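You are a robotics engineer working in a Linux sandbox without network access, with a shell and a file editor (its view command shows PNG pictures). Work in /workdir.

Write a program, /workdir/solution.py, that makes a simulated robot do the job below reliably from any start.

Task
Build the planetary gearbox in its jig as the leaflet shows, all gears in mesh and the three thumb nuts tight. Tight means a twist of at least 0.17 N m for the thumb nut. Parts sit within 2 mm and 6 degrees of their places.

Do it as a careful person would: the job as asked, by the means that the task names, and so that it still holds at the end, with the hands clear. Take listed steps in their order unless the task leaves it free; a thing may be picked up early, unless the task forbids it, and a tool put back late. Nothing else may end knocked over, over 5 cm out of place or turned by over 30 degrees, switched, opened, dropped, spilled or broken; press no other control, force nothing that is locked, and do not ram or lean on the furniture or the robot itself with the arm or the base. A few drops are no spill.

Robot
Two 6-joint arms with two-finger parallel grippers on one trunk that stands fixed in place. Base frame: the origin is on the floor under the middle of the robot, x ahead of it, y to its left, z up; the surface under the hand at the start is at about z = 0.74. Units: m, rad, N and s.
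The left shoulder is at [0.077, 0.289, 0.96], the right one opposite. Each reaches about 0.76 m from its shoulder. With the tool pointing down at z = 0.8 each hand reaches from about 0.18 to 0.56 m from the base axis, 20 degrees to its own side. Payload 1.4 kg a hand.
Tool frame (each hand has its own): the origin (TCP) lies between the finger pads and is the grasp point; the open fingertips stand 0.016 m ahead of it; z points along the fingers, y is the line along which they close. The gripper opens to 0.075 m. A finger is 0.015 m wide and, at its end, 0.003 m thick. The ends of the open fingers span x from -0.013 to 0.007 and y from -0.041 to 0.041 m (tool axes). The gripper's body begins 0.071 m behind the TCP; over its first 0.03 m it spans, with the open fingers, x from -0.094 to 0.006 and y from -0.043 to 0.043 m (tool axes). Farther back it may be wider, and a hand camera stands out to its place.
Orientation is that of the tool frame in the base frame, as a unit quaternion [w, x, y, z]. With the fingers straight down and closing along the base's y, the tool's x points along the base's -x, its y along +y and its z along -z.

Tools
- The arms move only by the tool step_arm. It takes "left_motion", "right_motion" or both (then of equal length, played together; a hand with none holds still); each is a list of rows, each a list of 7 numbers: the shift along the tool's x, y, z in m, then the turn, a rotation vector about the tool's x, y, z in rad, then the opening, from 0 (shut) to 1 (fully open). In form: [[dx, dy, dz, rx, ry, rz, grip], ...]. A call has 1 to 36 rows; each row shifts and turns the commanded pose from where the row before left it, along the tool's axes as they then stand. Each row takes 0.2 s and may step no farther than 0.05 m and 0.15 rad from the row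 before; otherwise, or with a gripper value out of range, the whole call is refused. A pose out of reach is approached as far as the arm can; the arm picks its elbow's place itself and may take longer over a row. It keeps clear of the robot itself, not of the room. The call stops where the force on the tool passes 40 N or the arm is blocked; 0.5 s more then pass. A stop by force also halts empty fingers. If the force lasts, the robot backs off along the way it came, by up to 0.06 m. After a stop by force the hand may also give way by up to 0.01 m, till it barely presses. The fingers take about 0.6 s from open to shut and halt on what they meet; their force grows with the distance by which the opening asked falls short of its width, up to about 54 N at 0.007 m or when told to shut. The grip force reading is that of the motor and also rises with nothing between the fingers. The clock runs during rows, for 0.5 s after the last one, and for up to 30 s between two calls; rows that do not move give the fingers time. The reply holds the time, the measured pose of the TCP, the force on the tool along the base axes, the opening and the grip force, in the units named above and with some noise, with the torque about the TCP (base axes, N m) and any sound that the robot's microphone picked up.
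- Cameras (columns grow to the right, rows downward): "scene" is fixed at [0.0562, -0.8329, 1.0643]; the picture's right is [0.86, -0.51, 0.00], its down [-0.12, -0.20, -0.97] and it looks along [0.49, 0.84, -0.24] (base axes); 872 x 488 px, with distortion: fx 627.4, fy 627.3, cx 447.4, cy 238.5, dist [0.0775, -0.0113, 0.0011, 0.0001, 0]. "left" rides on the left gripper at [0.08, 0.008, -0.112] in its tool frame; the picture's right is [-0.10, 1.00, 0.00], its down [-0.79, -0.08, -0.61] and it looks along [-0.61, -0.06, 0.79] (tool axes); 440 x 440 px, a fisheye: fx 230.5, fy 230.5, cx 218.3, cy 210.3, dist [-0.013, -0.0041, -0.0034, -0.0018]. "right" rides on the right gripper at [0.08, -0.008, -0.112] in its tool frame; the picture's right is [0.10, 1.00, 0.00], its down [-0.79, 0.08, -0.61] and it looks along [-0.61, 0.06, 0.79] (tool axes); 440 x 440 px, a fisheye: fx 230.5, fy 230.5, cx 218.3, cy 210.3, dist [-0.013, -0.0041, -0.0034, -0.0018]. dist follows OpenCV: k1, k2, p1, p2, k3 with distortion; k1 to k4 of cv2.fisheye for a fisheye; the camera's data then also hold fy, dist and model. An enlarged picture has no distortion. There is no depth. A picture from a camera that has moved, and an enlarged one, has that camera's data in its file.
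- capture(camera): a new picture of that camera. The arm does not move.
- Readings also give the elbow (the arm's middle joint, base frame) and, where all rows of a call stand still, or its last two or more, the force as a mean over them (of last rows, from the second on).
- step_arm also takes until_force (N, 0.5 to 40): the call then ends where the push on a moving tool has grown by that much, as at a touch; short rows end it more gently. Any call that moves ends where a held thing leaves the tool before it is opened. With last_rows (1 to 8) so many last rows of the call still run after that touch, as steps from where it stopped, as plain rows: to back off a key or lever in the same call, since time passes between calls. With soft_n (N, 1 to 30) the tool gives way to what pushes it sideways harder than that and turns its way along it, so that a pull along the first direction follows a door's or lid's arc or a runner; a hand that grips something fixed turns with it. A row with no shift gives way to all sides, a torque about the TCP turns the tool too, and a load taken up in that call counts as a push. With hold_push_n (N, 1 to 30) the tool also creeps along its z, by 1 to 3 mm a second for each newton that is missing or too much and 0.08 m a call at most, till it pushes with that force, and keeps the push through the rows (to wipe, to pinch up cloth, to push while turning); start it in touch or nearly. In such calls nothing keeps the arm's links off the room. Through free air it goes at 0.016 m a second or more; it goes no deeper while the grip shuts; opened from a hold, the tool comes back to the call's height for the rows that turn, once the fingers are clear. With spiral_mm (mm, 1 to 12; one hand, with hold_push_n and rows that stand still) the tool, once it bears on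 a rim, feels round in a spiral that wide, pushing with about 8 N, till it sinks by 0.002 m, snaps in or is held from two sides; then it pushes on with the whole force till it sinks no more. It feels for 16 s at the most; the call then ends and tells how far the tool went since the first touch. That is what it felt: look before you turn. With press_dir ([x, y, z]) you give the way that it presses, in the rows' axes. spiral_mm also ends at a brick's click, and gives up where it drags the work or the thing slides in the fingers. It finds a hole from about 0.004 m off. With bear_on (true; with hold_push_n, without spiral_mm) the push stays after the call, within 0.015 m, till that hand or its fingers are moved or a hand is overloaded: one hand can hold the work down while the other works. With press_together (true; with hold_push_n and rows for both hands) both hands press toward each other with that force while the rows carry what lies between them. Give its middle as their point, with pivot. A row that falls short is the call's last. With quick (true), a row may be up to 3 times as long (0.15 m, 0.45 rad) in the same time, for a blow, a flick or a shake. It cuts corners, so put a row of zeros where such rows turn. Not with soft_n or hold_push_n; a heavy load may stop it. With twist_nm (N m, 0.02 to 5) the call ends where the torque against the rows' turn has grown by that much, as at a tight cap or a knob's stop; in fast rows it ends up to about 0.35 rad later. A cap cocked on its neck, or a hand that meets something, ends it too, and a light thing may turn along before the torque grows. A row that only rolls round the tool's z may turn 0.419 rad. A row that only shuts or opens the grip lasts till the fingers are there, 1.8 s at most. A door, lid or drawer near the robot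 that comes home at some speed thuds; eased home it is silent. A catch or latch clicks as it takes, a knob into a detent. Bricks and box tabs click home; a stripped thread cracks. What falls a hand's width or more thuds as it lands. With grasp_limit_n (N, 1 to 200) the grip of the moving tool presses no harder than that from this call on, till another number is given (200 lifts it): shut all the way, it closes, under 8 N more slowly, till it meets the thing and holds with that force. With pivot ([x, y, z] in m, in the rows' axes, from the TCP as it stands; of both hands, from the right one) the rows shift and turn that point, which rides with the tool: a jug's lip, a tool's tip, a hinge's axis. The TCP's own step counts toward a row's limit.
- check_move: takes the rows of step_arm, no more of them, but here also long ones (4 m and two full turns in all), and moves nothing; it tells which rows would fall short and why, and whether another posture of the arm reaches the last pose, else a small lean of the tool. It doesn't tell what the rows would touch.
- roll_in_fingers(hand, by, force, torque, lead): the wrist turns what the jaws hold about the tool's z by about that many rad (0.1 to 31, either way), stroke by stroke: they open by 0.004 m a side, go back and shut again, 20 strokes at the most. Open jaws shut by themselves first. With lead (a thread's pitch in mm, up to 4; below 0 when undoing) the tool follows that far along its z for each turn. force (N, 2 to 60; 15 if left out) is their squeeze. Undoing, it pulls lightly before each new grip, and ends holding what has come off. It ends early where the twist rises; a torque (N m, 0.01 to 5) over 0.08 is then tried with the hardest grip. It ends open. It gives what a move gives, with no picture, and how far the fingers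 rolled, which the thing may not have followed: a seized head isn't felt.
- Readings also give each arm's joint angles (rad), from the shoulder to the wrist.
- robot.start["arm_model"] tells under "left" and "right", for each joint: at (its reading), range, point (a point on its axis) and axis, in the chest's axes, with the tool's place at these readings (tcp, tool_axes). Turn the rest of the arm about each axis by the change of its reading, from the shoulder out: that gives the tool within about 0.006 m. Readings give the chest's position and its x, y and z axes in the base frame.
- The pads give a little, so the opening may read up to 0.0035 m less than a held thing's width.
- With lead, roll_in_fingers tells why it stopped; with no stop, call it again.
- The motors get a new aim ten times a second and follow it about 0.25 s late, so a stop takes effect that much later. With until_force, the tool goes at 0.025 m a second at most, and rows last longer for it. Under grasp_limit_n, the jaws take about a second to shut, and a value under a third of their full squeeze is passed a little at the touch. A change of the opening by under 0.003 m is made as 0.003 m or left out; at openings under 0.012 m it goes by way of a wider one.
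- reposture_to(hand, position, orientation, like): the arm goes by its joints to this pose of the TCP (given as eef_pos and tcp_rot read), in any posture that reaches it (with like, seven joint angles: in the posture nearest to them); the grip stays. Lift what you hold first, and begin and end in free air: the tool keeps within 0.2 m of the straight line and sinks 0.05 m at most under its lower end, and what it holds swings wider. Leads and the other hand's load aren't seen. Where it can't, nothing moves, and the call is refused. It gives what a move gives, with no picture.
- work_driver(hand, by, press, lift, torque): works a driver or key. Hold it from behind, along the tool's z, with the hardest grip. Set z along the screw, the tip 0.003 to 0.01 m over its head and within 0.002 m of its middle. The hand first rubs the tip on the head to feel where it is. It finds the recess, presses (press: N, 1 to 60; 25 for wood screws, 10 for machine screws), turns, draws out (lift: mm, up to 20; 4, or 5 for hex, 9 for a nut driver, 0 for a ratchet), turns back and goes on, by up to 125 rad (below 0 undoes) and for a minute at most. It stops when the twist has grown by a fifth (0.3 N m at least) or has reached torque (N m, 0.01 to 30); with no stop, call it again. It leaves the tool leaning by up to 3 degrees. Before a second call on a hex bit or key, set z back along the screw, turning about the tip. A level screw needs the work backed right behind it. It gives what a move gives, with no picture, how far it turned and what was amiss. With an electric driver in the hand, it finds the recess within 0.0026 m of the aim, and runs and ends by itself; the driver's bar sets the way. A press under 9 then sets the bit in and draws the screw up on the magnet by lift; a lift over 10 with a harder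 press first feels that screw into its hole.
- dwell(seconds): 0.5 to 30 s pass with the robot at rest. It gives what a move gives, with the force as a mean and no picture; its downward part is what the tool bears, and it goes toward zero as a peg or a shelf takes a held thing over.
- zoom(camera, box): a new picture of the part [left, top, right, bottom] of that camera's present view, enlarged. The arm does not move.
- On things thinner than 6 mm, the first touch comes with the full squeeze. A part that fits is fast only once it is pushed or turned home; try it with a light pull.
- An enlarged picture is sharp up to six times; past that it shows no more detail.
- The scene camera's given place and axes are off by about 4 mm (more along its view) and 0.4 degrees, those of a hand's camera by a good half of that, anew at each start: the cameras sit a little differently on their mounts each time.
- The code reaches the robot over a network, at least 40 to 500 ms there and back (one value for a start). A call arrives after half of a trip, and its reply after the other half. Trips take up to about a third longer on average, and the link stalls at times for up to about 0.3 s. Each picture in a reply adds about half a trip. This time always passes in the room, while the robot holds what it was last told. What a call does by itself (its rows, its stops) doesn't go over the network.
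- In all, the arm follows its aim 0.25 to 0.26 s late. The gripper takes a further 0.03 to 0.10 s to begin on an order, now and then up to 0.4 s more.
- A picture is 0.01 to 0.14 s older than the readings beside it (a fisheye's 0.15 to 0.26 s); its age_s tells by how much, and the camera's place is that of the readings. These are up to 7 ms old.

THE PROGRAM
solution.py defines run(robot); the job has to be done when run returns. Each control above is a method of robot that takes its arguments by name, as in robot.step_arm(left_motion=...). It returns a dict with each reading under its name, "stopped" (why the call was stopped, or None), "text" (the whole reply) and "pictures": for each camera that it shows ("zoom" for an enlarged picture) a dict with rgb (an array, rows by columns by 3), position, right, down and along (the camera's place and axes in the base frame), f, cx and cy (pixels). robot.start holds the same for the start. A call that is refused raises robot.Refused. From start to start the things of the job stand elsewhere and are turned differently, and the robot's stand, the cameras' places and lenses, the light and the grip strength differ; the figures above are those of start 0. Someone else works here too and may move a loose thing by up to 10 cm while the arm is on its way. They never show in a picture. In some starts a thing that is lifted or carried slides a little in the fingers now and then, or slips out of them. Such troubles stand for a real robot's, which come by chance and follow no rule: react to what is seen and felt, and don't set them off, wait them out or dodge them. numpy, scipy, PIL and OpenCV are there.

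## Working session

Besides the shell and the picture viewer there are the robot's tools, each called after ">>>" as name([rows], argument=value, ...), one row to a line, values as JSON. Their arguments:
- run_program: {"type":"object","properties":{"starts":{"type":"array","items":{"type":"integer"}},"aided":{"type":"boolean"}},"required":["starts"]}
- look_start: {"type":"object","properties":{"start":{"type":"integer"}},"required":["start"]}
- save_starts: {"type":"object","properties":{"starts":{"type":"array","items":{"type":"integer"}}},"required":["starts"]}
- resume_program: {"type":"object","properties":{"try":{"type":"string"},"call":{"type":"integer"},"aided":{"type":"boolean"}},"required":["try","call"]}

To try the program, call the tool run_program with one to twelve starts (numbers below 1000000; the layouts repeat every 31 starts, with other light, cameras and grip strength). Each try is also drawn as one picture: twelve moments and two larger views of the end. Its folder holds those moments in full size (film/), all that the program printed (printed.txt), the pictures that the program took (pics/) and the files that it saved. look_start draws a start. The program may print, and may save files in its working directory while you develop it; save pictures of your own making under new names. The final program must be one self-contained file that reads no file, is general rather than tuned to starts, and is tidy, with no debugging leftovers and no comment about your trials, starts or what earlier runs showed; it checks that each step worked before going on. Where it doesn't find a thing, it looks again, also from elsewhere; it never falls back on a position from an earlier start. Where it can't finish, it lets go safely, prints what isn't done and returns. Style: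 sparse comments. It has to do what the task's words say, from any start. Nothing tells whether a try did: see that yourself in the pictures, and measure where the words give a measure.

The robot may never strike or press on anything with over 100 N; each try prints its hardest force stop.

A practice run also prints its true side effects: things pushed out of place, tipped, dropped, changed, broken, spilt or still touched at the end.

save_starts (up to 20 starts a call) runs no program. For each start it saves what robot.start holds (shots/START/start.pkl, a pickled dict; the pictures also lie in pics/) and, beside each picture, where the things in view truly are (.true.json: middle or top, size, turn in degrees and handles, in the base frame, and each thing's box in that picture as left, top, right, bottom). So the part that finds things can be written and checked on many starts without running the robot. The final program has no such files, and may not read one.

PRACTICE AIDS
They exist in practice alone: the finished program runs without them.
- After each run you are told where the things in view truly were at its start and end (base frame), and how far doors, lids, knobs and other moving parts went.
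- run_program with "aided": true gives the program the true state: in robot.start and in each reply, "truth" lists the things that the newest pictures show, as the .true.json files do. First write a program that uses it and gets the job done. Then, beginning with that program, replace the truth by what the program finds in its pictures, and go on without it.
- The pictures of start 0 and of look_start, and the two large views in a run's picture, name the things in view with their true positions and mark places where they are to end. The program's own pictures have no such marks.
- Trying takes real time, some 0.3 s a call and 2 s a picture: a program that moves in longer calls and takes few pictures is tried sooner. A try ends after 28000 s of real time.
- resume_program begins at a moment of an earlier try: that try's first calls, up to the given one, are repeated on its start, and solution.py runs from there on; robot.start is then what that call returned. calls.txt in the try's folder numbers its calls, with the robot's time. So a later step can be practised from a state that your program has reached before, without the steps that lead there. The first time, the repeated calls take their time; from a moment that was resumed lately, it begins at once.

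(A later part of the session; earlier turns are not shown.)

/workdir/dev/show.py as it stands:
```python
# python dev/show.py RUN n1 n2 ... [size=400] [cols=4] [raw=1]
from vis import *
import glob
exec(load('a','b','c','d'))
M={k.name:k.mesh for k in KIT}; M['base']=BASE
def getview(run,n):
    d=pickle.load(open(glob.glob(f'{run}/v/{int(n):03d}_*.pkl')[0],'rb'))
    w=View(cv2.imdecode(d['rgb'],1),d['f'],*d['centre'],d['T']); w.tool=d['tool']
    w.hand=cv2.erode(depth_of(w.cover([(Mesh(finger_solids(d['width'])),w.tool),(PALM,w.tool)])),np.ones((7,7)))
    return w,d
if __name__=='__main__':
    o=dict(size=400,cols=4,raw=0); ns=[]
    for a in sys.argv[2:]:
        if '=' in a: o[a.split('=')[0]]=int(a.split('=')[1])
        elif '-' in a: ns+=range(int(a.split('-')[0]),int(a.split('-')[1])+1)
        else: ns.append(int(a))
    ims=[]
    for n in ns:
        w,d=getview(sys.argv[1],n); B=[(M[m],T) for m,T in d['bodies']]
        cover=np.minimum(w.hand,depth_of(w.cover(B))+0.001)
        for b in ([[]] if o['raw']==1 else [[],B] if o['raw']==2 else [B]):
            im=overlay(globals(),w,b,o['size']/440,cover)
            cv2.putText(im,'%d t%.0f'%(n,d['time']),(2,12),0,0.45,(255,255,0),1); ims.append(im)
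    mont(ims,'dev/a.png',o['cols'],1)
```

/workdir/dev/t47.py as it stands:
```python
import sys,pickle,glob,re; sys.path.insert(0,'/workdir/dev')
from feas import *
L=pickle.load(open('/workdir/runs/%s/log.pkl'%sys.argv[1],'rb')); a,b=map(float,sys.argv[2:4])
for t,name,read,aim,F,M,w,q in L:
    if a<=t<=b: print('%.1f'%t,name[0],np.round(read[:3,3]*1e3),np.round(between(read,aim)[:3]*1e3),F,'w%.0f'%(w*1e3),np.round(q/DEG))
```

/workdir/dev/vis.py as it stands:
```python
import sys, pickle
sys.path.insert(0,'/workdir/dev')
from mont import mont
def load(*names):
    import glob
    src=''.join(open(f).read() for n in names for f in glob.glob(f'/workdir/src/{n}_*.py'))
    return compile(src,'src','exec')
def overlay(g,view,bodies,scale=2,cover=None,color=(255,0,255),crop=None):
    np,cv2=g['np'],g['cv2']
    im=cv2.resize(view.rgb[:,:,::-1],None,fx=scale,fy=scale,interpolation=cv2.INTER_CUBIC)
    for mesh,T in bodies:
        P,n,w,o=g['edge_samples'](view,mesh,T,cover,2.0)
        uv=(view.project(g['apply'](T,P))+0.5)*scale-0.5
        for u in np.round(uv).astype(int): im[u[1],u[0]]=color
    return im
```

>>> run_program(starts=[181,163,173,184,183,165,180,155,170,160,177,164], aided=true)

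```text
start 181: the program ran to its end; ended at 1881 s after 1234 calls; force stops 0; side effects: none; picture: runs/029_start181/film.png
truly, at the start (base frame, m): output bearing middle [0.562, 0.208, 0.758], turned 18.0 degrees; output carrier middle [0.668, -0.129, 0.774], turned -78.0 degrees; middle carrier middle [0.58, -0.177, 0.77], turned -110.0 degrees; middle sun gear middle [0.471, 0.02, 0.768], turned -110.0 degrees; input sun gear middle [0.495, -0.162, 0.77], turned -99.0 degrees; planet gear middle [0.511, 0.206, 0.76], turned 20.0 degrees; planet gear middle [0.488, -0.033, 0.76], turned 18.0 degrees; planet gear middle [0.515, 0.368, 0.76], turned -89.0 degrees; planet gear middle [0.446, 0.322, 0.753], turned 112.0 degrees; planet gear middle [0.512, 0.157, 0.76], turned -169.0 degrees; planet gear middle [0.444, 0.076, 0.753], turned -51.0 degrees; ring gear middle [0.673, 0.337, 0.764], turned 170.0 degrees; ring gear middle [0.662, 0.195, 0.764], turned -106.0 degrees; gearbox spider middle [0.663, -0.258, 0.767], turned -82.0 degrees; hand crank middle [0.538, -0.35, 0.754], turned 173.0 degrees; thumb nut middle [0.5, -0.105, 0.761], turned 125.0 degrees
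truly, at the end (base frame, m): output bearing middle [0.59, 0.02, 0.776], turned 17.0 degrees; middle carrier middle [0.595, 0.021, 0.806], turned -78.0 degrees; middle sun gear middle [0.59, 0.02, 0.799], turned -78.0 degrees; input sun gear middle [0.59, 0.02, 0.819], turned -102.0 degrees; planet gear middle [0.567, 0.028, 0.791], turned 23.0 degrees; planet gear middle [0.573, 0.038, 0.809], turned 170.0 degrees; planet gear middle [0.582, -0.003, 0.809], turned 169.0 degrees; planet gear middle [0.594, -0.004, 0.791], turned -156.0 degrees; planet gear middle [0.613, 0.025, 0.809], turned 140.0 degrees; ring gear middle [0.586, 0.013, 0.788], turned 150.0 degrees; ring gear middle [0.597, 0.02, 0.807], turned -90.0 degrees; gearbox spider middle [0.583, 0.031, 0.82], turned 30.0 degrees; hand crank middle [0.577, 0.016, 0.839], turned -162.0 degrees; thumb nut middle [0.563, -0.025, 0.83], turned 176.0 degrees; thumb nut middle [0.642, 0.02, 0.83], turned -59.0 degrees; thumb nut middle [0.564, 0.065, 0.83], turned 112.0 degrees
The gearbox is built and its thumb nuts are tight.

start 163: the program ran to its end; ended at 2395 s after 1315 calls; force stops 0; side effects: none; picture: runs/029_start163/film.png
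truly, at the start (base frame, m): output bearing middle [0.515, -0.092, 0.758], turned -90.0 degrees; output carrier middle [0.658, -0.135, 0.772], turned 1.0 degrees; middle carrier middle [0.53, -0.177, 0.77], turned -110.0 degrees; middle sun gear middle [0.421, -0.104, 0.768], turned 174.0 degrees; input sun gear middle [0.464, -0.157, 0.77], turned 11.0 degrees; planet gear middle [0.439, 0.104, 0.76], turned -96.0 degrees; planet gear middle [0.411, 0.274, 0.76], turned -39.0 degrees; planet gear middle [0.498, 0.367, 0.76], turned -92.0 degrees; planet gear middle [0.412, 0.39, 0.746], turned -18.0 degrees; planet gear middle [0.393, -0.001, 0.753], turned 91.0 degrees; planet gear middle [0.429, 0.206, 0.76], turned -178.0 degrees; ring gear middle [0.66, 0.362, 0.76], turned -61.0 degrees; ring gear middle [0.614, 0.194, 0.764], turned -148.0 degrees; gearbox spider middle [0.613, -0.258, 0.767], turned -82.0 degrees; hand crank middle [0.371, -0.27, 0.749], turned -99.0 degrees; thumb nut middle [0.395, -0.054, 0.75], turned -29.0 degrees
truly, at the end (base frame, m): output bearing middle [0.539, 0.021, 0.776], turned -119.0 degrees; output carrier middle [0.538, 0.026, 0.778], turned 13.0 degrees; middle carrier middle [0.545, 0.023, 0.806], turned -70.0 degrees; middle sun gear middle [0.539, 0.021, 0.799], turned 112.0 degrees; input sun gear middle [0.539, 0.021, 0.819], turned 81.0 degrees; planet gear middle [0.522, 0.004, 0.791], turned -71.0 degrees; planet gear middle [0.562, 0.029, 0.809], turned -116.0 degrees; planet gear middle [0.534, 0.044, 0.791], turned -102.0 degrees; planet gear middle [0.521, 0.036, 0.809], turned -146.0 degrees; planet gear middle [0.535, -0.003, 0.809], turned -176.0 degrees; planet gear middle [0.562, 0.014, 0.791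], turned -102.0 degrees; ring gear middle [0.547, 0.02, 0.807], turned -90.0 degrees; ring gear middle [0.535, 0.014, 0.788], turned 150.0 degrees; gearbox spider middle [0.533, 0.032, 0.82], turned 30.0 degrees; hand crank middle [0.527, 0.016, 0.839], turned -160.0 degrees; thumb nut middle [0.514, 0.066, 0.83], turned 102.0 degrees
The gearbox is built and its thumb nuts are tight.

start 173: the program ran to its end; ended at 1535 s after 1124 calls; force stops 0; side effects: none; picture: runs/029_start173/film.png
truly, at the start (base frame, m): output bearing middle [0.45, -0.337, 0.752], turned -146.0 degrees; output carrier middle [0.603, 0.061, 0.772], turned 74.0 degrees; middle carrier middle [0.48, -0.177, 0.77], turned -110.0 degrees; middle sun gear middle [0.356, 0.034, 0.768], turned -78.0 degrees; input sun gear middle [0.307, -0.031, 0.751], turned 133.0 degrees; planet gear middle [0.382, 0.139, 0.76], turned -39.0 degrees; planet gear middle [0.403, 0.295, 0.76], turned -142.0 degrees; planet gear middle [0.434, 0.169, 0.76], turned -45.0 degrees; planet gear middle [0.37, 0.089, 0.76], turned 16.0 degrees; planet gear middle [0.399, 0.362, 0.76], turned 11.0 degrees; planet gear middle [0.363, 0.205, 0.76], turned 66.0 degrees; ring gear middle [0.553, 0.354, 0.764], turned 96.0 degrees; ring gear middle [0.556, 0.169, 0.764], turned -94.0 degrees; gearbox spider middle [0.563, -0.258, 0.767], turned -82.0 degrees; hand crank middle [0.445, -0.257, 0.768], turned -39.0 degrees; thumb nut middle [0.39, -0.213, 0.761], turned -90.0 degrees
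truly, at the end (base frame, m): output bearing middle [0.495, 0.017, 0.776], turned -14.0 degrees; output carrier middle [0.491, 0.021, 0.778], turned 48.0 degrees; middle carrier middle [0.501, 0.018, 0.806], turned -77.0 degrees; middle sun gear middle [0.496, 0.017, 0.799], turned -17.0 degrees; input sun gear middle [0.496, 0.017, 0.819], turned 144.0 degrees; planet gear middle [0.489, -0.006, 0.809], turned -44.0 degrees; planet gear middle [0.479, 0.034, 0.809], turned 136.0 degrees; planet gear middle [0.478, 0.033, 0.791], turned -85.0 degrees; planet gear middle [0.518, 0.025, 0.791], turned -24.0 degrees; planet gear middle [0.49, -0.006, 0.791], turned -22.0 degrees; planet gear middle [0.519, 0.022, 0.809], turned 16.0 degrees; ring gear middle [0.492, 0.024, 0.807], turned 29.0 degrees; ring gear middle [0.503, 0.017, 0.788], turned -91.0 degrees; gearbox spider middle [0.489, 0.028, 0.82], turned 29.0 degrees; hand crank middle [0.508, 0.022, 0.839], turned 23.0 degrees; thumb nut middle [0.469, -0.027, 0.83], turned -27.0 degrees
The gearbox is built and its thumb nuts are tight.

start 184: the program ran to its end; ended at 3030 s after 1798 calls; force stops 0; side effects: gb base was pushed out of place; picture: runs/029_start184/film.png
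truly, at the start (base frame, m): output bearing middle [0.546, -0.18, 0.758], turned -103.0 degrees; output carrier middle [0.618, -0.229, 0.774], turned -78.0 degrees; middle carrier middle [0.53, -0.277, 0.77], turned -110.0 degrees; middle sun gear middle [0.414, -0.125, 0.768], turned 95.0 degrees; input sun gear middle [0.362, -0.276, 0.751], turned -89.0 degrees; planet gear middle [0.431, 0.206, 0.76], turned 141.0 degrees; planet gear middle [0.554, 0.289, 0.746], turned -2.0 degrees; planet gear middle [0.423, 0.024, 0.76], turned 88.0 degrees; planet gear middle [0.396, 0.263, 0.753], turned 80.0 degrees; planet gear middle [0.498, 0.067, 0.76], turned -48.0 degrees; planet gear middle [0.506, 0.295, 0.746], turned -134.0 degrees; ring gear middle [0.675, 0.254, 0.76], turned -138.0 degrees; ring gear middle [0.605, 0.105, 0.764], turned 6.0 degrees; gearbox spider middle [0.613, -0.358, 0.767], turned -82.0 degrees; hand crank middle [0.497, -0.449, 0.754], turned 152.0 degrees; thumb nut middle [0.514, -0.383, 0.761], turned 62.0 degrees
truly, at the end (base frame, m): output bearing middle [0.566, -0.142, 0.783], turned -32.0 degrees; output carrier middle [0.563, -0.137, 0.785], turned 26.0 degrees; middle carrier middle [0.53, -0.277, 0.77], turned -110.0 degrees; middle sun gear middle [0.564, -0.141, 0.806], turned 91.0 degrees; input sun gear middle [0.362, -0.276, 0.751], turned -89.0 degrees; planet gear middle [0.551, -0.161, 0.797], turned 154.0 degrees; planet gear middle [0.554, 0.289, 0.746], turned -2.0 degrees; planet gear middle [0.131, -0.154, 0.052], turned -23.0 degrees; planet gear middle [0.393, 0.263, 0.752], turned 78.0 degrees; planet gear middle [0.588, -0.143, 0.8], turned 69.0 degrees; planet gear middle [0.506, 0.295, 0.746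], turned -134.0 degrees; ring gear middle [0.568, 0.083, 0.764], turned -152.0 degrees; ring gear middle [0.534, -0.013, 0.764], turned 11.0 degrees; gearbox spider middle [0.613, -0.358, 0.767], turned -82.0 degrees; hand crank middle [0.497, -0.449, 0.754], turned 152.0 degrees; thumb nut middle [0.514, -0.383, 0.761], turned 62.0 degrees
Stopped: the ring cannot be put in as it is held. Not done: ring, middle carrier, input sun, planet, planet, planet, ring, spider, thumb nut, thumb nut, thumb nut, crank.

start 183: the program ran to its end; ended at 1749 s after 1237 calls; force stops 7, the hardest at 63 N; side effects: gb base tipped; gb base was pushed out of place; picture: runs/029_start183/film.png
truly, at the start (base frame, m): output bearing middle [0.539, -0.435, 0.753], turned -6.0 degrees; output carrier middle [0.643, -0.231, 0.772], turned 137.0 degrees; middle carrier middle [0.53, -0.277, 0.77], turned -110.0 degrees; middle sun gear middle [0.489, -0.358, 0.768], turned 101.0 degrees; input sun gear middle [0.556, -0.209, 0.77], turned -14.0 degrees; planet gear middle [0.479, 0.024, 0.76], turned -97.0 degrees; planet gear middle [0.45, 0.083, 0.76], turned 50.0 degrees; planet gear middle [0.519, 0.069, 0.76], turned 82.0 degrees; planet gear middle [0.456, 0.292, 0.746], turned -10.0 degrees; planet gear middle [0.505, 0.295, 0.746], turned 11.0 degrees; planet gear middle [0.406, -0.069, 0.76], turned 179.0 degrees; ring gear middle [0.628, 0.284, 0.761], turned 84.0 degrees; ring gear middle [0.621, 0.14, 0.764], turned -170.0 degrees; gearbox spider middle [0.613, -0.358, 0.767], turned -82.0 degrees; hand crank middle [0.413, -0.379, 0.768], turned -122.0 degrees; thumb nut middle [0.503, -0.207, 0.761], turned 43.0 degrees
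truly, at the end (base frame, m): output bearing middle [0.587, -0.027, 0.813], turned 90.0 degrees; output carrier middle [0.591, -0.031, 0.811], turned 45.0 degrees; middle carrier middle [0.584, -0.026, 0.782], turned -105.0 degrees; middle sun gear middle [0.589, -0.027, 0.79], turned 15.0 degrees; input sun gear middle [0.591, -0.028, 0.77], turned -167.0 degrees; planet gear middle [0.565, -0.033, 0.795], turned -29.0 degrees; planet gear middle [0.595, -0.004, 0.796], turned -151.0 degrees; planet gear middle [0.567, -0.021, 0.777], turned 120.0 degrees; planet gear middle [0.607, -0.01, 0.78], turned -179.0 degrees; planet gear middle [0.605, -0.044, 0.798], turned -29.0 degrees; ring gear middle [0.594, -0.021, 0.783], turned 145.0 degrees; ring gear middle [0.592, -0.034, 0.802], turned 25.0 degrees; gearbox spider middle [0.598, -0.017, 0.77], turned 145.0 degrees; hand crank middle [0.417, -0.382, 0.768], turned -122.0 degrees; thumb nut middle [0.622, 0.015, 0.762], turned 143.0 degrees; thumb nut middle [0.611, -0.1, 0.761], turned 150.0 degrees
Stopped: the thumb nut is not where it was thought to be. Not done: thumb nut, crank.

start 165: the program ran to its end; ended at 2152 s after 1180 calls; force stops 0; side effects: none; picture: runs/029_start165/film.png
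truly, at the start (base frame, m): output bearing middle [0.52, 0.044, 0.758], turned -167.0 degrees; output carrier middle [0.651, -0.227, 0.773], turned 68.0 degrees; middle carrier middle [0.53, -0.277, 0.77], turned -110.0 degrees; middle sun gear middle [0.418, -0.31, 0.768], turned 122.0 degrees; input sun gear middle [0.501, -0.208, 0.77], turned -87.0 degrees; planet gear middle [0.509, 0.23, 0.76], turned -55.0 degrees; planet gear middle [0.498, 0.158, 0.76], turned -79.0 degrees; planet gear middle [0.572, 0.293, 0.746], turned -166.0 degrees; planet gear middle [0.443, 0.221, 0.76], turned 18.0 degrees; planet gear middle [0.397, 0.139, 0.753], turned -100.0 degrees; planet gear middle [0.428, -0.038, 0.76], turned 10.0 degrees; ring gear middle [0.606, 0.206, 0.764], turned -84.0 degrees; ring gear middle [0.606, 0.069, 0.764], turned -94.0 degrees; gearbox spider middle [0.613, -0.358, 0.767], turned -82.0 degrees; hand crank middle [0.408, -0.184, 0.768], turned 26.0 degrees; thumb nut middle [0.426, -0.11, 0.761], turned 158.0 degrees
truly, at the end (base frame, m): output bearing middle [0.54, -0.081, 0.776], turned 162.0 degrees; output carrier middle [0.534, -0.08, 0.778], turned 80.0 degrees; middle carrier middle [0.543, -0.076, 0.806], turned -40.0 degrees; middle sun gear middle [0.54, -0.081, 0.799], turned -159.0 degrees; input sun gear middle [0.54, -0.081, 0.819], turned -101.0 degrees; planet gear middle [0.516, -0.076, 0.809], turned -25.0 degrees; planet gear middle [0.548, -0.103, 0.791], turned -177.0 degrees; planet gear middle [0.548, -0.103, 0.809], turned -176.0 degrees; planet gear middle [0.555, -0.062, 0.809], turned 6.0 degrees; planet gear middle [0.555, -0.062, 0.791], turned 154.0 degrees; planet gear middle [0.516, -0.076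, 0.791], turned -24.0 degrees; ring gear middle [0.547, -0.081, 0.788], turned -90.0 degrees; ring gear middle [0.547, -0.08, 0.807], turned -90.0 degrees; gearbox spider middle [0.533, -0.069, 0.82], turned 30.0 degrees; hand crank middle [0.552, -0.076, 0.839], turned 19.0 degrees; thumb nut middle [0.514, -0.125, 0.83], turned 128.0 degrees
The gearbox is built and its thumb nuts are tight.

start 180: the program ran to its end; ended at 1635 s after 966 calls; force stops 0; side effects: none; picture: runs/029_start180/film.png
truly, at the start (base frame, m): output bearing middle [0.317, -0.104, 0.758], turned 120.0 degrees; output carrier middle [0.547, -0.214, 0.773], turned 115.0 degrees; middle carrier middle [0.43, -0.277, 0.77], turned -110.0 degrees; middle sun gear middle [0.481, -0.448, 0.754], turned 97.0 degrees; input sun gear middle [0.306, -0.247, 0.77], turned 101.0 degrees; planet gear middle [0.318, 0.211, 0.76], turned 88.0 degrees; planet gear middle [0.402, 0.046, 0.76], turned -163.0 degrees; planet gear middle [0.405, 0.124, 0.76], turned -81.0 degrees; planet gear middle [0.327, 0.257, 0.76], turned -56.0 degrees; planet gear middle [0.317, 0.153, 0.76], turned -49.0 degrees; planet gear middle [0.327, -0.014, 0.76], turned -122.0 degrees; ring gear middle [0.536, 0.225, 0.764], turned -118.0 degrees; ring gear middle [0.506, 0.069, 0.764], turned -94.0 degrees; gearbox spider middle [0.513, -0.358, 0.767], turned -82.0 degrees; hand crank middle [0.313, -0.415, 0.768], turned 156.0 degrees; thumb nut middle [0.392, -0.21, 0.761], turned 147.0 degrees
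truly, at the end (base frame, m): output bearing middle [0.44, -0.08, 0.776], turned 101.0 degrees; output carrier middle [0.435, -0.083, 0.778], turned 120.0 degrees; middle carrier middle [0.445, -0.077, 0.806], turned -59.0 degrees; middle sun gear middle [0.44, -0.08, 0.799], turned -178.0 degrees; input sun gear middle [0.44, -0.08, 0.819], turned 96.0 degrees; planet gear middle [0.441, -0.103, 0.809], turned 102.0 degrees; planet gear middle [0.461, -0.092, 0.791], turned 133.0 degrees; planet gear middle [0.461, -0.067, 0.809], turned -108.0 degrees; planet gear middle [0.419, -0.068, 0.809], turned -167.0 degrees; planet gear middle [0.44, -0.056, 0.791], turned 12.0 degrees; planet gear middle [0.419, -0.092, 0.791], turned -135.0 degrees; ring gear middle [0.448, -0.08, 0.807], turned -90.0 degrees; ring gear middle [0.448, -0.08, 0.788], turned -90.0 degrees; gearbox spider middle [0.434, -0.069, 0.82], turned 30.0 degrees; hand crank middle [0.43, -0.088, 0.839], turned -143.0 degrees; thumb nut middle [0.414, -0.035, 0.83], turned 130.0 degrees
The gearbox is built and its thumb nuts are tight.

start 155: the program ran to its end; ended at 1515 s after 1088 calls; force stops 0; side effects: none; picture: runs/029_start155/film.png
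truly, at the start (base frame, m): output bearing middle [0.363, -0.307, 0.758], turned -96.0 degrees; output carrier middle [0.615, -0.1, 0.772], turned 86.0 degrees; middle carrier middle [0.48, -0.227, 0.77], turned -110.0 degrees; middle sun gear middle [0.373, 0.047, 0.768], turned 140.0 degrees; input sun gear middle [0.388, -0.019, 0.77], turned 109.0 degrees; planet gear middle [0.445, 0.346, 0.746], turned -27.0 degrees; planet gear middle [0.505, 0.306, 0.76], turned 88.0 degrees; planet gear middle [0.397, 0.248, 0.76], turned 176.0 degrees; planet gear middle [0.384, 0.31, 0.76], turned 31.0 degrees; planet gear middle [0.454, 0.265, 0.76], turned 156.0 degrees; planet gear middle [0.435, 0.132, 0.76], turned 73.0 degrees; ring gear middle [0.61, 0.285, 0.764], turned 135.0 degrees; ring gear middle [0.556, 0.119, 0.764], turned -94.0 degrees; gearbox spider middle [0.563, -0.308, 0.767], turned -82.0 degrees; hand crank middle [0.409, -0.158, 0.768], turned 48.0 degrees; thumb nut middle [0.369, -0.39, 0.75], turned 114.0 degrees
truly, at the end (base frame, m): output bearing middle [0.489, -0.03, 0.776], turned 160.0 degrees; output carrier middle [0.484, -0.031, 0.778], turned 101.0 degrees; middle carrier middle [0.495, -0.028, 0.806], turned -71.0 degrees; middle sun gear middle [0.489, -0.03, 0.799], turned 108.0 degrees; input sun gear middle [0.49, -0.03, 0.819], turned 110.0 degrees; planet gear middle [0.471, -0.014, 0.809], turned -26.0 degrees; planet gear middle [0.505, -0.048, 0.791], turned -12.0 degrees; planet gear middle [0.485, -0.053, 0.809], turned 124.0 degrees; planet gear middle [0.497, -0.007, 0.791], turned -9.0 degrees; planet gear middle [0.512, -0.022, 0.809], turned 94.0 degrees; planet gear middle [0.466, -0.034, 0.791], turned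 21.0 degrees; ring gear middle [0.486, -0.023, 0.788], turned 29.0 degrees; ring gear middle [0.497, -0.03, 0.807], turned -91.0 degrees; gearbox spider middle [0.483, -0.019, 0.82], turned 30.0 degrees; hand crank middle [0.498, -0.02, 0.839], turned 50.0 degrees; thumb nut middle [0.542, -0.03, 0.83], turned -128.0 degrees
The gearbox is built and its thumb nuts are tight.

start 170: the program ran to its end; ended at 1843 s after 1472 calls; force stops 0; side effects: none; picture: runs/029_start170/film.png
truly, at the start (base frame, m): output bearing middle [0.501, 0.156, 0.758], turned -71.0 degrees; output carrier middle [0.71, -0.033, 0.772], turned -118.0 degrees; middle carrier middle [0.58, -0.177, 0.77], turned -110.0 degrees; middle sun gear middle [0.58, -0.079, 0.768], turned -116.0 degrees; input sun gear middle [0.498, -0.126, 0.77], turned -132.0 degrees; planet gear middle [0.499, 0.398, 0.746], turned -131.0 degrees; planet gear middle [0.508, 0.204, 0.76], turned -174.0 degrees; planet gear middle [0.495, -0.059, 0.76], turned 99.0 degrees; planet gear middle [0.524, 0.318, 0.76], turned -134.0 degrees; planet gear middle [0.444, -0.029, 0.753], turned -70.0 degrees; planet gear middle [0.466, 0.038, 0.76], turned -50.0 degrees; ring gear middle [0.632, 0.365, 0.764], turned -21.0 degrees; ring gear middle [0.656, 0.169, 0.764], turned -94.0 degrees; gearbox spider middle [0.663, -0.258, 0.767], turned -82.0 degrees; hand crank middle [0.558, -0.291, 0.768], turned -89.0 degrees; thumb nut middle [0.483, -0.343, 0.747], turned 21.0 degrees
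truly, at the end (base frame, m): output bearing middle [0.59, 0.02, 0.776], turned -152.0 degrees; output carrier middle [0.591, 0.014, 0.778], turned -165.0 degrees; middle carrier middle [0.592, 0.025, 0.806], turned -26.0 degrees; middle sun gear middle [0.59, 0.02, 0.799], turned -88.0 degrees; input sun gear middle [0.59, 0.02, 0.819], turned -132.0 degrees; planet gear middle [0.566, 0.018, 0.809], turned -115.0 degrees; planet gear middle [0.603, 0.0, 0.809], turned -146.0 degrees; planet gear middle [0.566, 0.026, 0.791], turned 44.0 degrees; planet gear middle [0.596, -0.003, 0.791], turned -168.0 degrees; planet gear middle [0.6, 0.041, 0.809], turned -115.0 degrees; planet gear middle [0.607, 0.037, 0.791], turned -77.0 degrees; ring gear middle [0.597, 0.02, 0.788], turned -91.0 degrees; ring gear middle [0.597, 0.02, 0.807], turned -90.0 degrees; gearbox spider middle [0.584, 0.031, 0.82], turned 30.0 degrees; hand crank middle [0.581, 0.01, 0.839], turned -132.0 degrees; thumb nut middle [0.564, 0.065, 0.83], turned -20.0 degrees
The gearbox is built and its thumb nuts are tight.

start 160: the program ran to its end; ended at 2119 s after 1377 calls; force stops 0; side effects: none; picture: runs/029_start160/film.png
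truly, at the start (base frame, m): output bearing middle [0.469, -0.159, 0.758], turned 144.0 degrees; output carrier middle [0.685, -0.11, 0.772], turned 34.0 degrees; middle carrier middle [0.58, -0.177, 0.77], turned -110.0 degrees; middle sun gear middle [0.418, -0.28, 0.75], turned -159.0 degrees; input sun gear middle [0.486, 0.08, 0.77], turned -121.0 degrees; planet gear middle [0.448, 0.235, 0.754], turned -28.0 degrees; planet gear middle [0.553, 0.166, 0.76], turned -86.0 degrees; planet gear middle [0.597, 0.366, 0.76], turned -101.0 degrees; planet gear middle [0.52, 0.275, 0.76], turned -23.0 degrees; planet gear middle [0.524, 0.393, 0.746], turned 166.0 degrees; planet gear middle [0.466, 0.377, 0.754], turned 90.0 degrees; ring gear middle [0.723, 0.301, 0.764], turned -174.0 degrees; ring gear middle [0.656, 0.169, 0.764], turned -94.0 degrees; gearbox spider middle [0.663, -0.258, 0.767], turned -82.0 degrees; hand crank middle [0.535, -0.295, 0.768], turned 116.0 degrees; thumb nut middle [0.462, 0.015, 0.761], turned -60.0 degrees
truly, at the end (base frame, m): output bearing middle [0.589, 0.02, 0.776], turned 157.0 degrees; output carrier middle [0.586, 0.025, 0.778], turned 29.0 degrees; middle carrier middle [0.592, 0.025, 0.806], turned -31.0 degrees; middle sun gear middle [0.589, 0.02, 0.799], turned 88.0 degrees; input sun gear middle [0.589, 0.02, 0.819], turned -65.0 degrees; planet gear middle [0.602, 0.041, 0.809], turned 16.0 degrees; planet gear middle [0.577, -0.001, 0.791], turned 165.0 degrees; planet gear middle [0.565, 0.021, 0.809], turned -135.0 degrees; planet gear middle [0.601, -0.001, 0.809], turned 135.0 degrees; planet gear middle [0.577, 0.041, 0.791], turned -45.0 degrees; ring gear middle [0.585, 0.013, 0.807], turned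 150.0 degrees; ring gear middle [0.597, 0.02, 0.788], turned -90.0 degrees; gearbox spider middle [0.583, 0.031, 0.82], turned 30.0 degrees; hand crank middle [0.582, 0.009, 0.839], turned -125.0 degrees; thumb nut middle [0.563, 0.065, 0.83], turned -27.0 degrees; thumb nut middle [0.641, 0.02, 0.83], turned -160.0 degrees
The gearbox is built and its thumb nuts are tight.

start 177: the program ran to its end; ended at 6 s after 3 calls; force stops 0; side effects: none; picture: runs/029_start177/film.png
truly, at the start (base frame, m): output bearing middle [0.464, -0.15, 0.758], turned 36.0 degrees; output carrier middle [0.668, -0.279, 0.774], turned -78.0 degrees; middle carrier middle [0.58, -0.327, 0.77], turned -110.0 degrees; middle sun gear middle [0.47, -0.29, 0.768], turned -137.0 degrees; input sun gear middle [0.607, -0.245, 0.77], turned -166.0 degrees; planet gear middle [0.535, 0.21, 0.76], turned -54.0 degrees; planet gear middle [0.447, -0.071, 0.754], turned -127.0 degrees; planet gear middle [0.58, 0.067, 0.76], turned -170.0 degrees; planet gear middle [0.447, 0.164, 0.754], turned -157.0 degrees; planet gear middle [0.457, -0.023, 0.76], turned -38.0 degrees; planet gear middle [0.447, -0.237, 0.754], turned -68.0 degrees; ring gear middle [0.666, 0.194, 0.764], turned 19.0 degrees; ring gear middle [0.685, 0.013, 0.764], turned 97.0 degrees; gearbox spider middle [0.663, -0.408, 0.767], turned -82.0 degrees; hand crank middle [0.539, -0.505, 0.754], turned -131.0 degrees; thumb nut middle [0.558, -0.389, 0.761], turned -171.0 degrees
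truly, at the end (base frame, m): output bearing middle [0.464, -0.15, 0.758], turned 36.0 degrees; output carrier middle [0.668, -0.279, 0.774], turned -78.0 degrees; middle carrier middle [0.58, -0.327, 0.77], turned -110.0 degrees; middle sun gear middle [0.47, -0.29, 0.768], turned -137.0 degrees; input sun gear middle [0.607, -0.245, 0.77], turned -166.0 degrees; planet gear middle [0.535, 0.21, 0.76], turned -54.0 degrees; planet gear middle [0.447, -0.071, 0.754], turned -127.0 degrees; planet gear middle [0.58, 0.067, 0.76], turned -170.0 degrees; planet gear middle [0.447, 0.164, 0.754], turned -157.0 degrees; planet gear middle [0.457, -0.023, 0.76], turned -38.0 degrees; planet gear middle [0.447, -0.237, 0.754], turned -68.0 degrees; ring gear middle [0.666, 0.194, 0.764], turned 19.0 degrees; ring gear middle [0.685, 0.013, 0.764], turned 97.0 degrees; gearbox spider middle [0.663, -0.408, 0.767], turned -82.0 degrees; hand crank middle [0.539, -0.505, 0.754], turned -131.0 degrees; thumb nut middle [0.558, -0.389, 0.761], turned -171.0 degrees
p.argmax(norm(joints[:, None] - np.array(chosen)).min(1))])
                         ~~~~~~~~~^^^^^^^^^^^^^^^^^^^^^^^^^^^^^^^^^^^^^^^^^^^^^^^^^
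    return _wrapfunc(a, 'argmax', axis=axis, out=out, **kwds)
    return bound(*args, **kwds)
ValueError: attempt to get argmax of an empty sequence

start 164: the program ran to its end; ended at 2400 s after 1422 calls; force stops 0; side effects: none; picture: runs/029_start164/film.png
truly, at the start (base frame, m): output bearing middle [0.457, -0.013, 0.758], turned 126.0 degrees; output carrier middle [0.692, -0.188, 0.766], turned -6.0 degrees; middle carrier middle [0.58, -0.277, 0.77], turned -110.0 degrees; middle sun gear middle [0.439, -0.353, 0.759], turned -161.0 degrees; input sun gear middle [0.605, -0.194, 0.77], turned 108.0 degrees; planet gear middle [0.56, 0.28, 0.753], turned 163.0 degrees; planet gear middle [0.486, -0.07, 0.76], turned 162.0 degrees; planet gear middle [0.52, 0.177, 0.76], turned -64.0 degrees; planet gear middle [0.492, 0.238, 0.76], turned -83.0 degrees; planet gear middle [0.566, 0.022, 0.76], turned -68.0 degrees; planet gear middle [0.517, 0.07, 0.76], turned 121.0 degrees; ring gear middle [0.663, 0.28, 0.762], turned 153.0 degrees; ring gear middle [0.681, 0.062, 0.764], turned -169.0 degrees; gearbox spider middle [0.663, -0.358, 0.767], turned -82.0 degrees; hand crank middle [0.527, -0.45, 0.762], turned 90.0 degrees; thumb nut middle [0.445, -0.313, 0.75], turned 103.0 degrees
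truly, at the end (base frame, m): output bearing middle [0.591, -0.08, 0.776], turned 108.0 degrees; output carrier middle [0.595, -0.076, 0.778], turned -43.0 degrees; middle carrier middle [0.595, -0.077, 0.806], turned -51.0 degrees; middle sun gear middle [0.591, -0.08, 0.799], turned -112.0 degrees; input sun gear middle [0.591, -0.08, 0.819], turned 125.0 degrees; planet gear middle [0.598, -0.103, 0.791], turned 41.0 degrees; planet gear middle [0.568, -0.075, 0.791], turned 159.0 degrees; planet gear middle [0.568, -0.071, 0.809], turned -125.0 degrees; planet gear middle [0.595, -0.104, 0.809], turned -35.0 degrees; planet gear middle [0.61, -0.065, 0.809], turned -64.0 degrees; planet gear middle [0.607, -0.063, 0.791], turned 132.0 degrees; ring gear middle [0.587, -0.087, 0.788], turned 150.0 degrees; ring gear middle [0.587, -0.087, 0.807], turned 150.0 degrees; gearbox spider middle [0.584, -0.069, 0.82], turned 30.0 degrees; hand crank middle [0.578, -0.081, 0.839], turned -175.0 degrees; thumb nut middle [0.643, -0.08, 0.83], turned -180.0 degrees
The gearbox is built and its thumb nuts are tight.
```

```bash
cd /workdir; head -8 runs/029_start177/trace.txt | cut -c1-200; echo; n=$(grep -n "passed its limit" runs/029_start183/trace.txt | head -1 | cut -d: -f1); sed -n "$((n-45)),$((n+25))p" runs/029_start183/trace.txt | grep -v "TRUE ring" | sed -E 's/^\[ *([0-9]+\.[0-9]) #([0-9]+) r([0-9]+)\]/\1/; s/ +/ /g' | cut -c1-170
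```

```text
[   5.6 #3 r5] jig v1 edge 0.76 n 237 change [65.1 -117.6 -17.9 3.0 1.8 -1.2]
[   5.6 #3 r5] CRASH Traceback (most recent call last):
  File "solution.py", line 2329, in guarded
    try: f(Spy(robot))
         ~^^^^^^^^^^^^
  File "solution.py", line 2334, in main
    if 'MOCK_STATE' not in os.environ: return real_run(robot)
                                              ~~~~~~~~^^^^^^^

1642.9 SURVEY ['thumb nut']
1651.0 identify v529 thumb nut no edge 0.29 col 0.20 n 267 tilt 20 [19.7 -28.6 39.9] low 807.4
1651.0 identify v530 thumb nut no edge 0.45 col 0.31 n 131 tilt 120 [-17.2 6.6 52.0] low 815.0
1651.0 identify v531 thumb nut no edge 0.46 col 0.00 n 67 tilt 95 [-38.5 36.5 2.2] low 766.4
1651.0 identify v532 thumb nut no edge 0.40 col 0.00 n 109 tilt 11 [32.2 -21.0 21.6] low 789.9
1651.0 identify v533 thumb nut no edge 0.48 col 0.59 n 67 tilt 107 [-33.3 79.6 -17.4] low 745.7
1651.0 identify v534 thumb nut no edge 0.43 col 0.44 n 59 tilt 113 [84.4 -153.7 -16.1] low 746.9
1651.0 scan v535 [51.9 -0.1 -17.0]
1660.7 scan v536 [80.0 -110.0 -18.0]
1666.2 identify v537 thumb nut OK edge 0.76 col 0.57 n 136 tilt 112 [-34.3 140.9 -10.9] low 752.2
1666.2 scan v538 [80.0 110.0 -18.0]
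1666.2 lacking []
1666.2 PICK thumb nut left lean 17 in part 98 tilt 112 w 24.20 slack 0.75
1669.5 STOP stopped in row 5 (left hand): the force on the tool passed its limit at 40 N (the readings are from after the stop); the commanded
1669.5 NOT PICKED width 54.5
1669.5 TROUBLE the left arm was stopped on its way
1669.5 PICK thumb nut left lean 17 in part 98 tilt 112 w 24.20 slack 0.75
1669.5 TRUE output bearing [0.8 83.3 35.0] yaw 92 tilt 112
1669.5 TRUE output carrier [-0.1 79.2 30.0] yaw 71 tilt 112
1669.5 TRUE middle carrier [-29.2 84.0 28.0] yaw -95 tilt 112
1669.5 TRUE middle sun gear [-21.2 83.1 26.0] yaw 42 tilt 112
1669.5 TRUE input sun gear [-39.2 83.0 19.0] yaw -140 tilt 112
1669.5 TRUE planet gear [-23.1 75.1 49.0] yaw -54 tilt 112
1669.5 TRUE planet gear [-12.3 107.2 24.0] yaw -117 tilt 113
1669.5 TRUE planet gear [-39.2 88.0 43.0] yaw 103 tilt 112
1669.5 TRUE planet gear [-25.3 101.1 7.0] yaw -161 tilt 112
1669.5 TRUE planet gear [-28.0 60.0 14.0] yaw -53 tilt 112
1669.5 TRUE planet gear [-8.1 67.2 11.0] yaw -53 tilt 112
1669.5 TRUE gearbox spider [-37.3 95.0 13.0] yaw 122 tilt 112
1669.5 TRUE thumb nut [-38.5 128.9 -9.0] yaw 120 tilt 112
1671.7 STOP stopped in row 4 (left hand): the force on the tool passed its limit at 46 N (the readings are from after the stop); the commanded
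1671.7 NOT PICKED width 54.5
1671.7 TROUBLE the left arm was stopped on its way
1671.7 PICK thumb nut left lean 17 in part 98 tilt 112 w 24.20 slack 0.75
1671.7 TRUE output bearing [-0.1 80.3 35.0] yaw 92 tilt 112
1671.7 TRUE output carrier [-0.1 76.2 30.0] yaw 72 tilt 112
1671.7 TRUE middle carrier [-30.1 81.0 28.0] yaw -95 tilt 112
```

```bash
cd /workdir; n=$(grep -n "=== STEP 16" runs/029_start183/trace.txt | head -1 | cut -d: -f1); sed -n "$n,\$p" runs/029_start183/trace.txt | grep -v "TRUE ring\| ranged \|review" | sed -E 's/^\[ *([0-9]+\.[0-9]) #([0-9]+) r([0-9]+)\]/\1/; s/ +/ /g' | awk '$1<1643' | grep -v -E "TRUE (planet|output|middle|input)" | cut -c1-150 | head -90
```

```text
1506.2 === STEP 16 thumb nut
1506.2 PICK thumb nut left lean 45 in part 63 tilt 40 w 24.20 slack 0.76
1514.3 identify v491 thumb nut OK edge 0.63 col 0.62 n 270 tilt 35 [-143.6 -149.8 -27.9] low 739.6
1520.1 lower [-0.2 -0.7 16.9 -0.1 -0.4 -0.2] -> [-0.6 0.6 1.0 0.2 -0.1 -0.2] F [-0.4 0.3 1.1]
1521.2 picked width 23.5 [-1.1 -0.0 0.3 -0.2 -0.0 -0.2] [-1.2 2.7 2.1]
1521.2 goal [52.0 0.0 50.9 180.0] drop 0.00 lean 63 slack 0.91
1528.0 jig v492 edge 0.56 n 294 change [1.9 1.8 -0.1 0.0 -0.3 -0.0]
1531.7 jig v493 edge 0.67 n 448 change [-3.0 -0.4 -0.7 -0.2 0.1 0.2]
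1531.7 held v495 thumb nut edge 0.64 width 23.5 change [0.4 -0.7 -0.6 -0.7 1.0 -0.5]
1531.7 goal [52.0 0.0 50.9 180.0] drop 0.00 lean 64 slack 0.94
1537.0 approach [-0.4 0.2 0.5 0.1 0.3 0.2] calls 4
1537.9 lower [-0.4 0.2 3.6 0.1 0.3 0.2] -> [0.4 0.2 0.1 0.1 0.3 0.1] F [0.7 -1.1 -0.4]
1537.9 jig v497 edge 0.60 n 340 change [-0.2 0.3 0.1 0.0 -0.0 0.2]
1537.9 jig v498 edge 0.68 n 438 change [-3.0 -0.6 -0.7 -0.3 0.2 0.2]
1537.9 held v500 thumb nut edge 0.57 width 23.5 change [-5.3 -2.3 -0.8 9.5 -173.0 -20.1]
1537.9 OFF COURSE [0.4 -2.7 5.1 -97.2 -144.4 -0.6]
1537.9 TRUE gearbox spider [-8.6 7.2 45.1] yaw 29 tilt 2
1537.9 TRUE hand crank [-131.5 -301.7 -8.6] yaw -122 tilt 0
1537.9 TRUE thumb nut [-26.8 41.1 55.0] yaw 25 tilt 2
1541.9 NO JIG v501 edge 0.00 n 0 change None
1541.9 JIG JUMP v502 edge 0.43 n 475 change [5.4 -5.7 -0.7 -0.2 0.1 -0.4]
1541.9 held v503 thumb nut edge 0.00 width 23.5 change [0.0 0.0 0.0 0.0 0.0 0.0]
1541.9 TROUBLE the thumb nut cannot be put in as it is held
1541.9 SET DOWN thumb nut
1541.9 TRUE gearbox spider [-18.6 13.1 53.1] yaw 30 tilt 8
1541.9 TRUE thumb nut [-39.9 48.0 58.1] yaw 26 tilt 8
1546.4 held v505 thumb nut edge 0.70 width 23.5 change [3.9 2.0 2.6 -15.8 160.6 30.6]
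1546.4 TRUE gearbox spider [-54.1 66.9 13.1] yaw 107 tilt 112
1546.4 TRUE thumb nut [-46.3 99.9 -9.0] yaw 110 tilt 112
1552.2 held v506 thumb nut edge 0.64 width 23.2 change [-18.7 0.3 -0.0 -0.5 -108.4 -0.5]
1556.4 lower [4.8 -2.6 21.6 -0.6 -1.0 0.1] -> [1.4 -1.6 1.0 -0.4 -0.3 -0.2] F [-0.4 -0.3 2.0]
1556.4 release tilt 104 lean 49
1558.9 identify v507 thumb nut OK edge 0.61 col 0.86 n 381 tilt 90 [-99.9 77.7 -11.3] low 753.2
1558.9 PICK thumb nut left lean 21 in part 70 tilt 90 w 24.20 slack 0.69
1562.3 identify v508 thumb nut OK edge 0.59 col 0.93 n 501 tilt 90 [-98.0 79.1 -10.0] low 754.5
1567.7 TRUE gearbox spider [-51.0 64.9 13.1] yaw 110 tilt 112
1569.2 lower [1.8 -2.1 17.5 -0.7 -0.5 -0.1] -> [-0.2 0.9 0.6 -0.1 -0.1 0.2] F [-0.9 -1.4 6.5]
1569.2 TRUE gearbox spider [-50.1 69.9 13.1] yaw 108 tilt 112
1569.2 TRUE thumb nut [-42.3 102.9 -9.0] yaw 111 tilt 112
1570.4 picked width 23.5 [-0.2 0.2 0.1 0.0 0.0 0.2] [-2.8 2.2 4.1]
1570.4 SET DOWN thumb nut
1572.8 held v509 thumb nut edge 0.57 width 23.5 change [1.0 0.2 -0.1 -0.2 -0.1 0.3]
1579.8 held v510 thumb nut edge 0.66 width 23.5 change [-0.6 -0.0 1.3 -0.4 0.7 -0.3]
1581.8 lower [0.4 1.1 16.0 -0.3 0.0 0.2] -> [0.4 1.6 4.4 0.7 -0.6 0.2] F [-3.2 2.4 4.1]
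1581.8 release tilt 22 lean 48
1584.2 identify v511 thumb nut OK edge 0.49 col 0.63 n 404 tilt 1 [-112.6 179.5 -14.4] low 755.1
1584.2 PICK thumb nut right lean 34 in part 35 tilt 1 w 24.20 slack 1.03
1590.9 TRUE gearbox spider [-20.7 158.1 12.9] yaw 94 tilt 112
1590.9 TRUE thumb nut [-6.0 188.2 -9.1] yaw 93 tilt 112
1594.8 identify v512 thumb nut OK edge 0.54 col 0.83 n 438 tilt 1 [-116.4 179.0 -16.2] low 753.3
1601.6 lower [-1.6 0.1 17.8 -0.1 -0.0 0.3] -> [-0.7 -0.0 -1.7 0.0 -0.1 0.2] F [-0.1 0.1 1.2]
1603.7 picked width 23.5 [-0.8 1.6 -0.5 0.4 0.1 0.0] [-0.5 0.9 -0.5]
1603.7 goal [52.0 0.0 50.9 -77.1] drop 0.00 lean 35 slack 0.71
1603.7 TRUE gearbox spider [-42.4 110.9 13.0] yaw 124 tilt 112
1603.7 TRUE thumb nut [-44.6 144.9 -9.0] yaw 122 tilt 112
1608.3 NO JIG v513 edge 0.22 n 279 change None
1612.4 NO JIG v514 edge 0.15 n 446 change None
1612.4 NO SIDE VIEW
1612.4 held v515 thumb nut edge 0.56 width 23.5 change [-0.8 1.7 0.1 1.3 -0.6 2.1]
1612.4 goal [52.0 0.0 50.9 -77.1] drop 0.00 lean 35 slack 0.68
1619.6 approach [1.0 0.1 1.8 0.1 -0.2 0.2] calls 6
1621.4 lower [1.0 0.1 4.9 0.1 -0.2 0.2] -> [0.2 -0.2 -0.6 -0.0 -0.0 0.3] F [-0.2 0.5 0.6]
1621.4 NO JIG v517 edge 0.19 n 93 change None
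1621.4 NO JIG v518 edge 0.15 n 437 change None
1621.4 NO SIDE VIEW
1621.4 held v519 thumb nut edge 0.54 width 23.5 change [0.1 0.0 -0.2 0.0 0.0 0.1]
1621.4 on course [-0.4 -0.4 -0.5 0.0 0.0 0.1]
1624.0 lower [-0.4 -0.5 -0.5 0.0 0.0 0.1] -> [0.6 0.1 0.0 0.1 -0.1 0.0] F [-3.2 -0.4 0.2]
1626.6 orbit -30 got -29 [1.4 0.0 0.7] F [-1.3 -0.6 0.7] twist 0.024 w 23.5
1626.6 release tilt 0 lean 35
1628.9 NO JIG v520 edge 0.20 n 114 change None
1628.9 NO JIG v521 edge 0.15 n 448 change None
1628.9 NO SIDE VIEW
1628.9 identify v522 thumb nut no edge 0.42 col 0.00 n 297 tilt 85 [50.2 -7.3 68.4] low 832.8
1634.5 NO JIG v523 edge 0.10 n 322 change None
1634.5 NO JIG v524 edge 0.15 n 460 change None
1634.5 NO SIDE VIEW
1634.5 identify v525 thumb nut no edge 0.23 col 0.00 n 179 tilt 41 [41.3 5.0 51.0] low 817.4
1642.9 NO JIG v526 edge 0.07 n 234 change None
1642.9 NO JIG v527 edge 0.14 n 492 change None
1642.9 NO SIDE VIEW
1642.9 identify v528 thumb nut no edge 0.23 col 0.00 n 185 tilt 44 [65.6 7.2 60.5] low 826.5
1642.9 TROUBLE the thumb nut is not where it was thought to be
1642.9 SURVEY ['thumb nut']
```

```bash
cd /workdir; OMP_NUM_THREADS=1 python dev/t47.py 029_start183 1528 1553; OMP_NUM_THREADS=1 python dev/show.py runs/029_start183 495 500 503 505 size=400 cols=4
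```

```text
1528.0 l [589. -71. 848.] [2. 0. 0.] [-0.4  0.6  1.7] w24 [37. 54. 74. -6. 99.  5.]
1531.7 r [ 389. -287. 1018.] [ 3.  2. -0.] [ 0.6 -0.3 -0.1] w37 [-13.  -2. 104.  58.  46. -62.]
1534.3 l [592. -69. 843.] [1. 0. 0.] [ 1.8 -2.  -0.4] w24 [ 37.  55.  75. -10.  98.   4.]
1535.2 l [592. -68. 840.] [ 1. -0.  0.] [ 0.9 -1.2  0.6] w24 [ 36.  55.  76. -11.  98.   4.]
1536.1 l [592. -68. 839.] [ 1. -0.  1.] [-2.7  2.3  0.4] w24 [ 36.  55.  75. -11.  98.   4.]
1537.0 l [592. -68. 839.] [ 0. -0.  1.] [-1.6  2.1  0.8] w24 [ 36.  55.  75. -11.  98.   4.]
1537.9 l [593. -68. 835.] [-0. -0. -0.] [ 0.7 -1.1 -0.4] w24 [ 36.  56.  75. -11.  98.   4.]
1541.9 l [603. -74. 830.] [-11.   6. -21.] [-6.9  4.5 10.1] w24 [ 36.  58.  76. -19.  99.   4.]
1546.4 l [590. -66. 855.] [ 3. -3. 11.] [ 2.2 -1.5 -5.6] w24 [36. 53. 75. -7. 98.  4.]
1552.2 l [436.   8. 788.] [-5.  3. -7.] [-2.6  1.3  0.2] w23 [ 46.  38. 109.  -3. 122.  35.]
```

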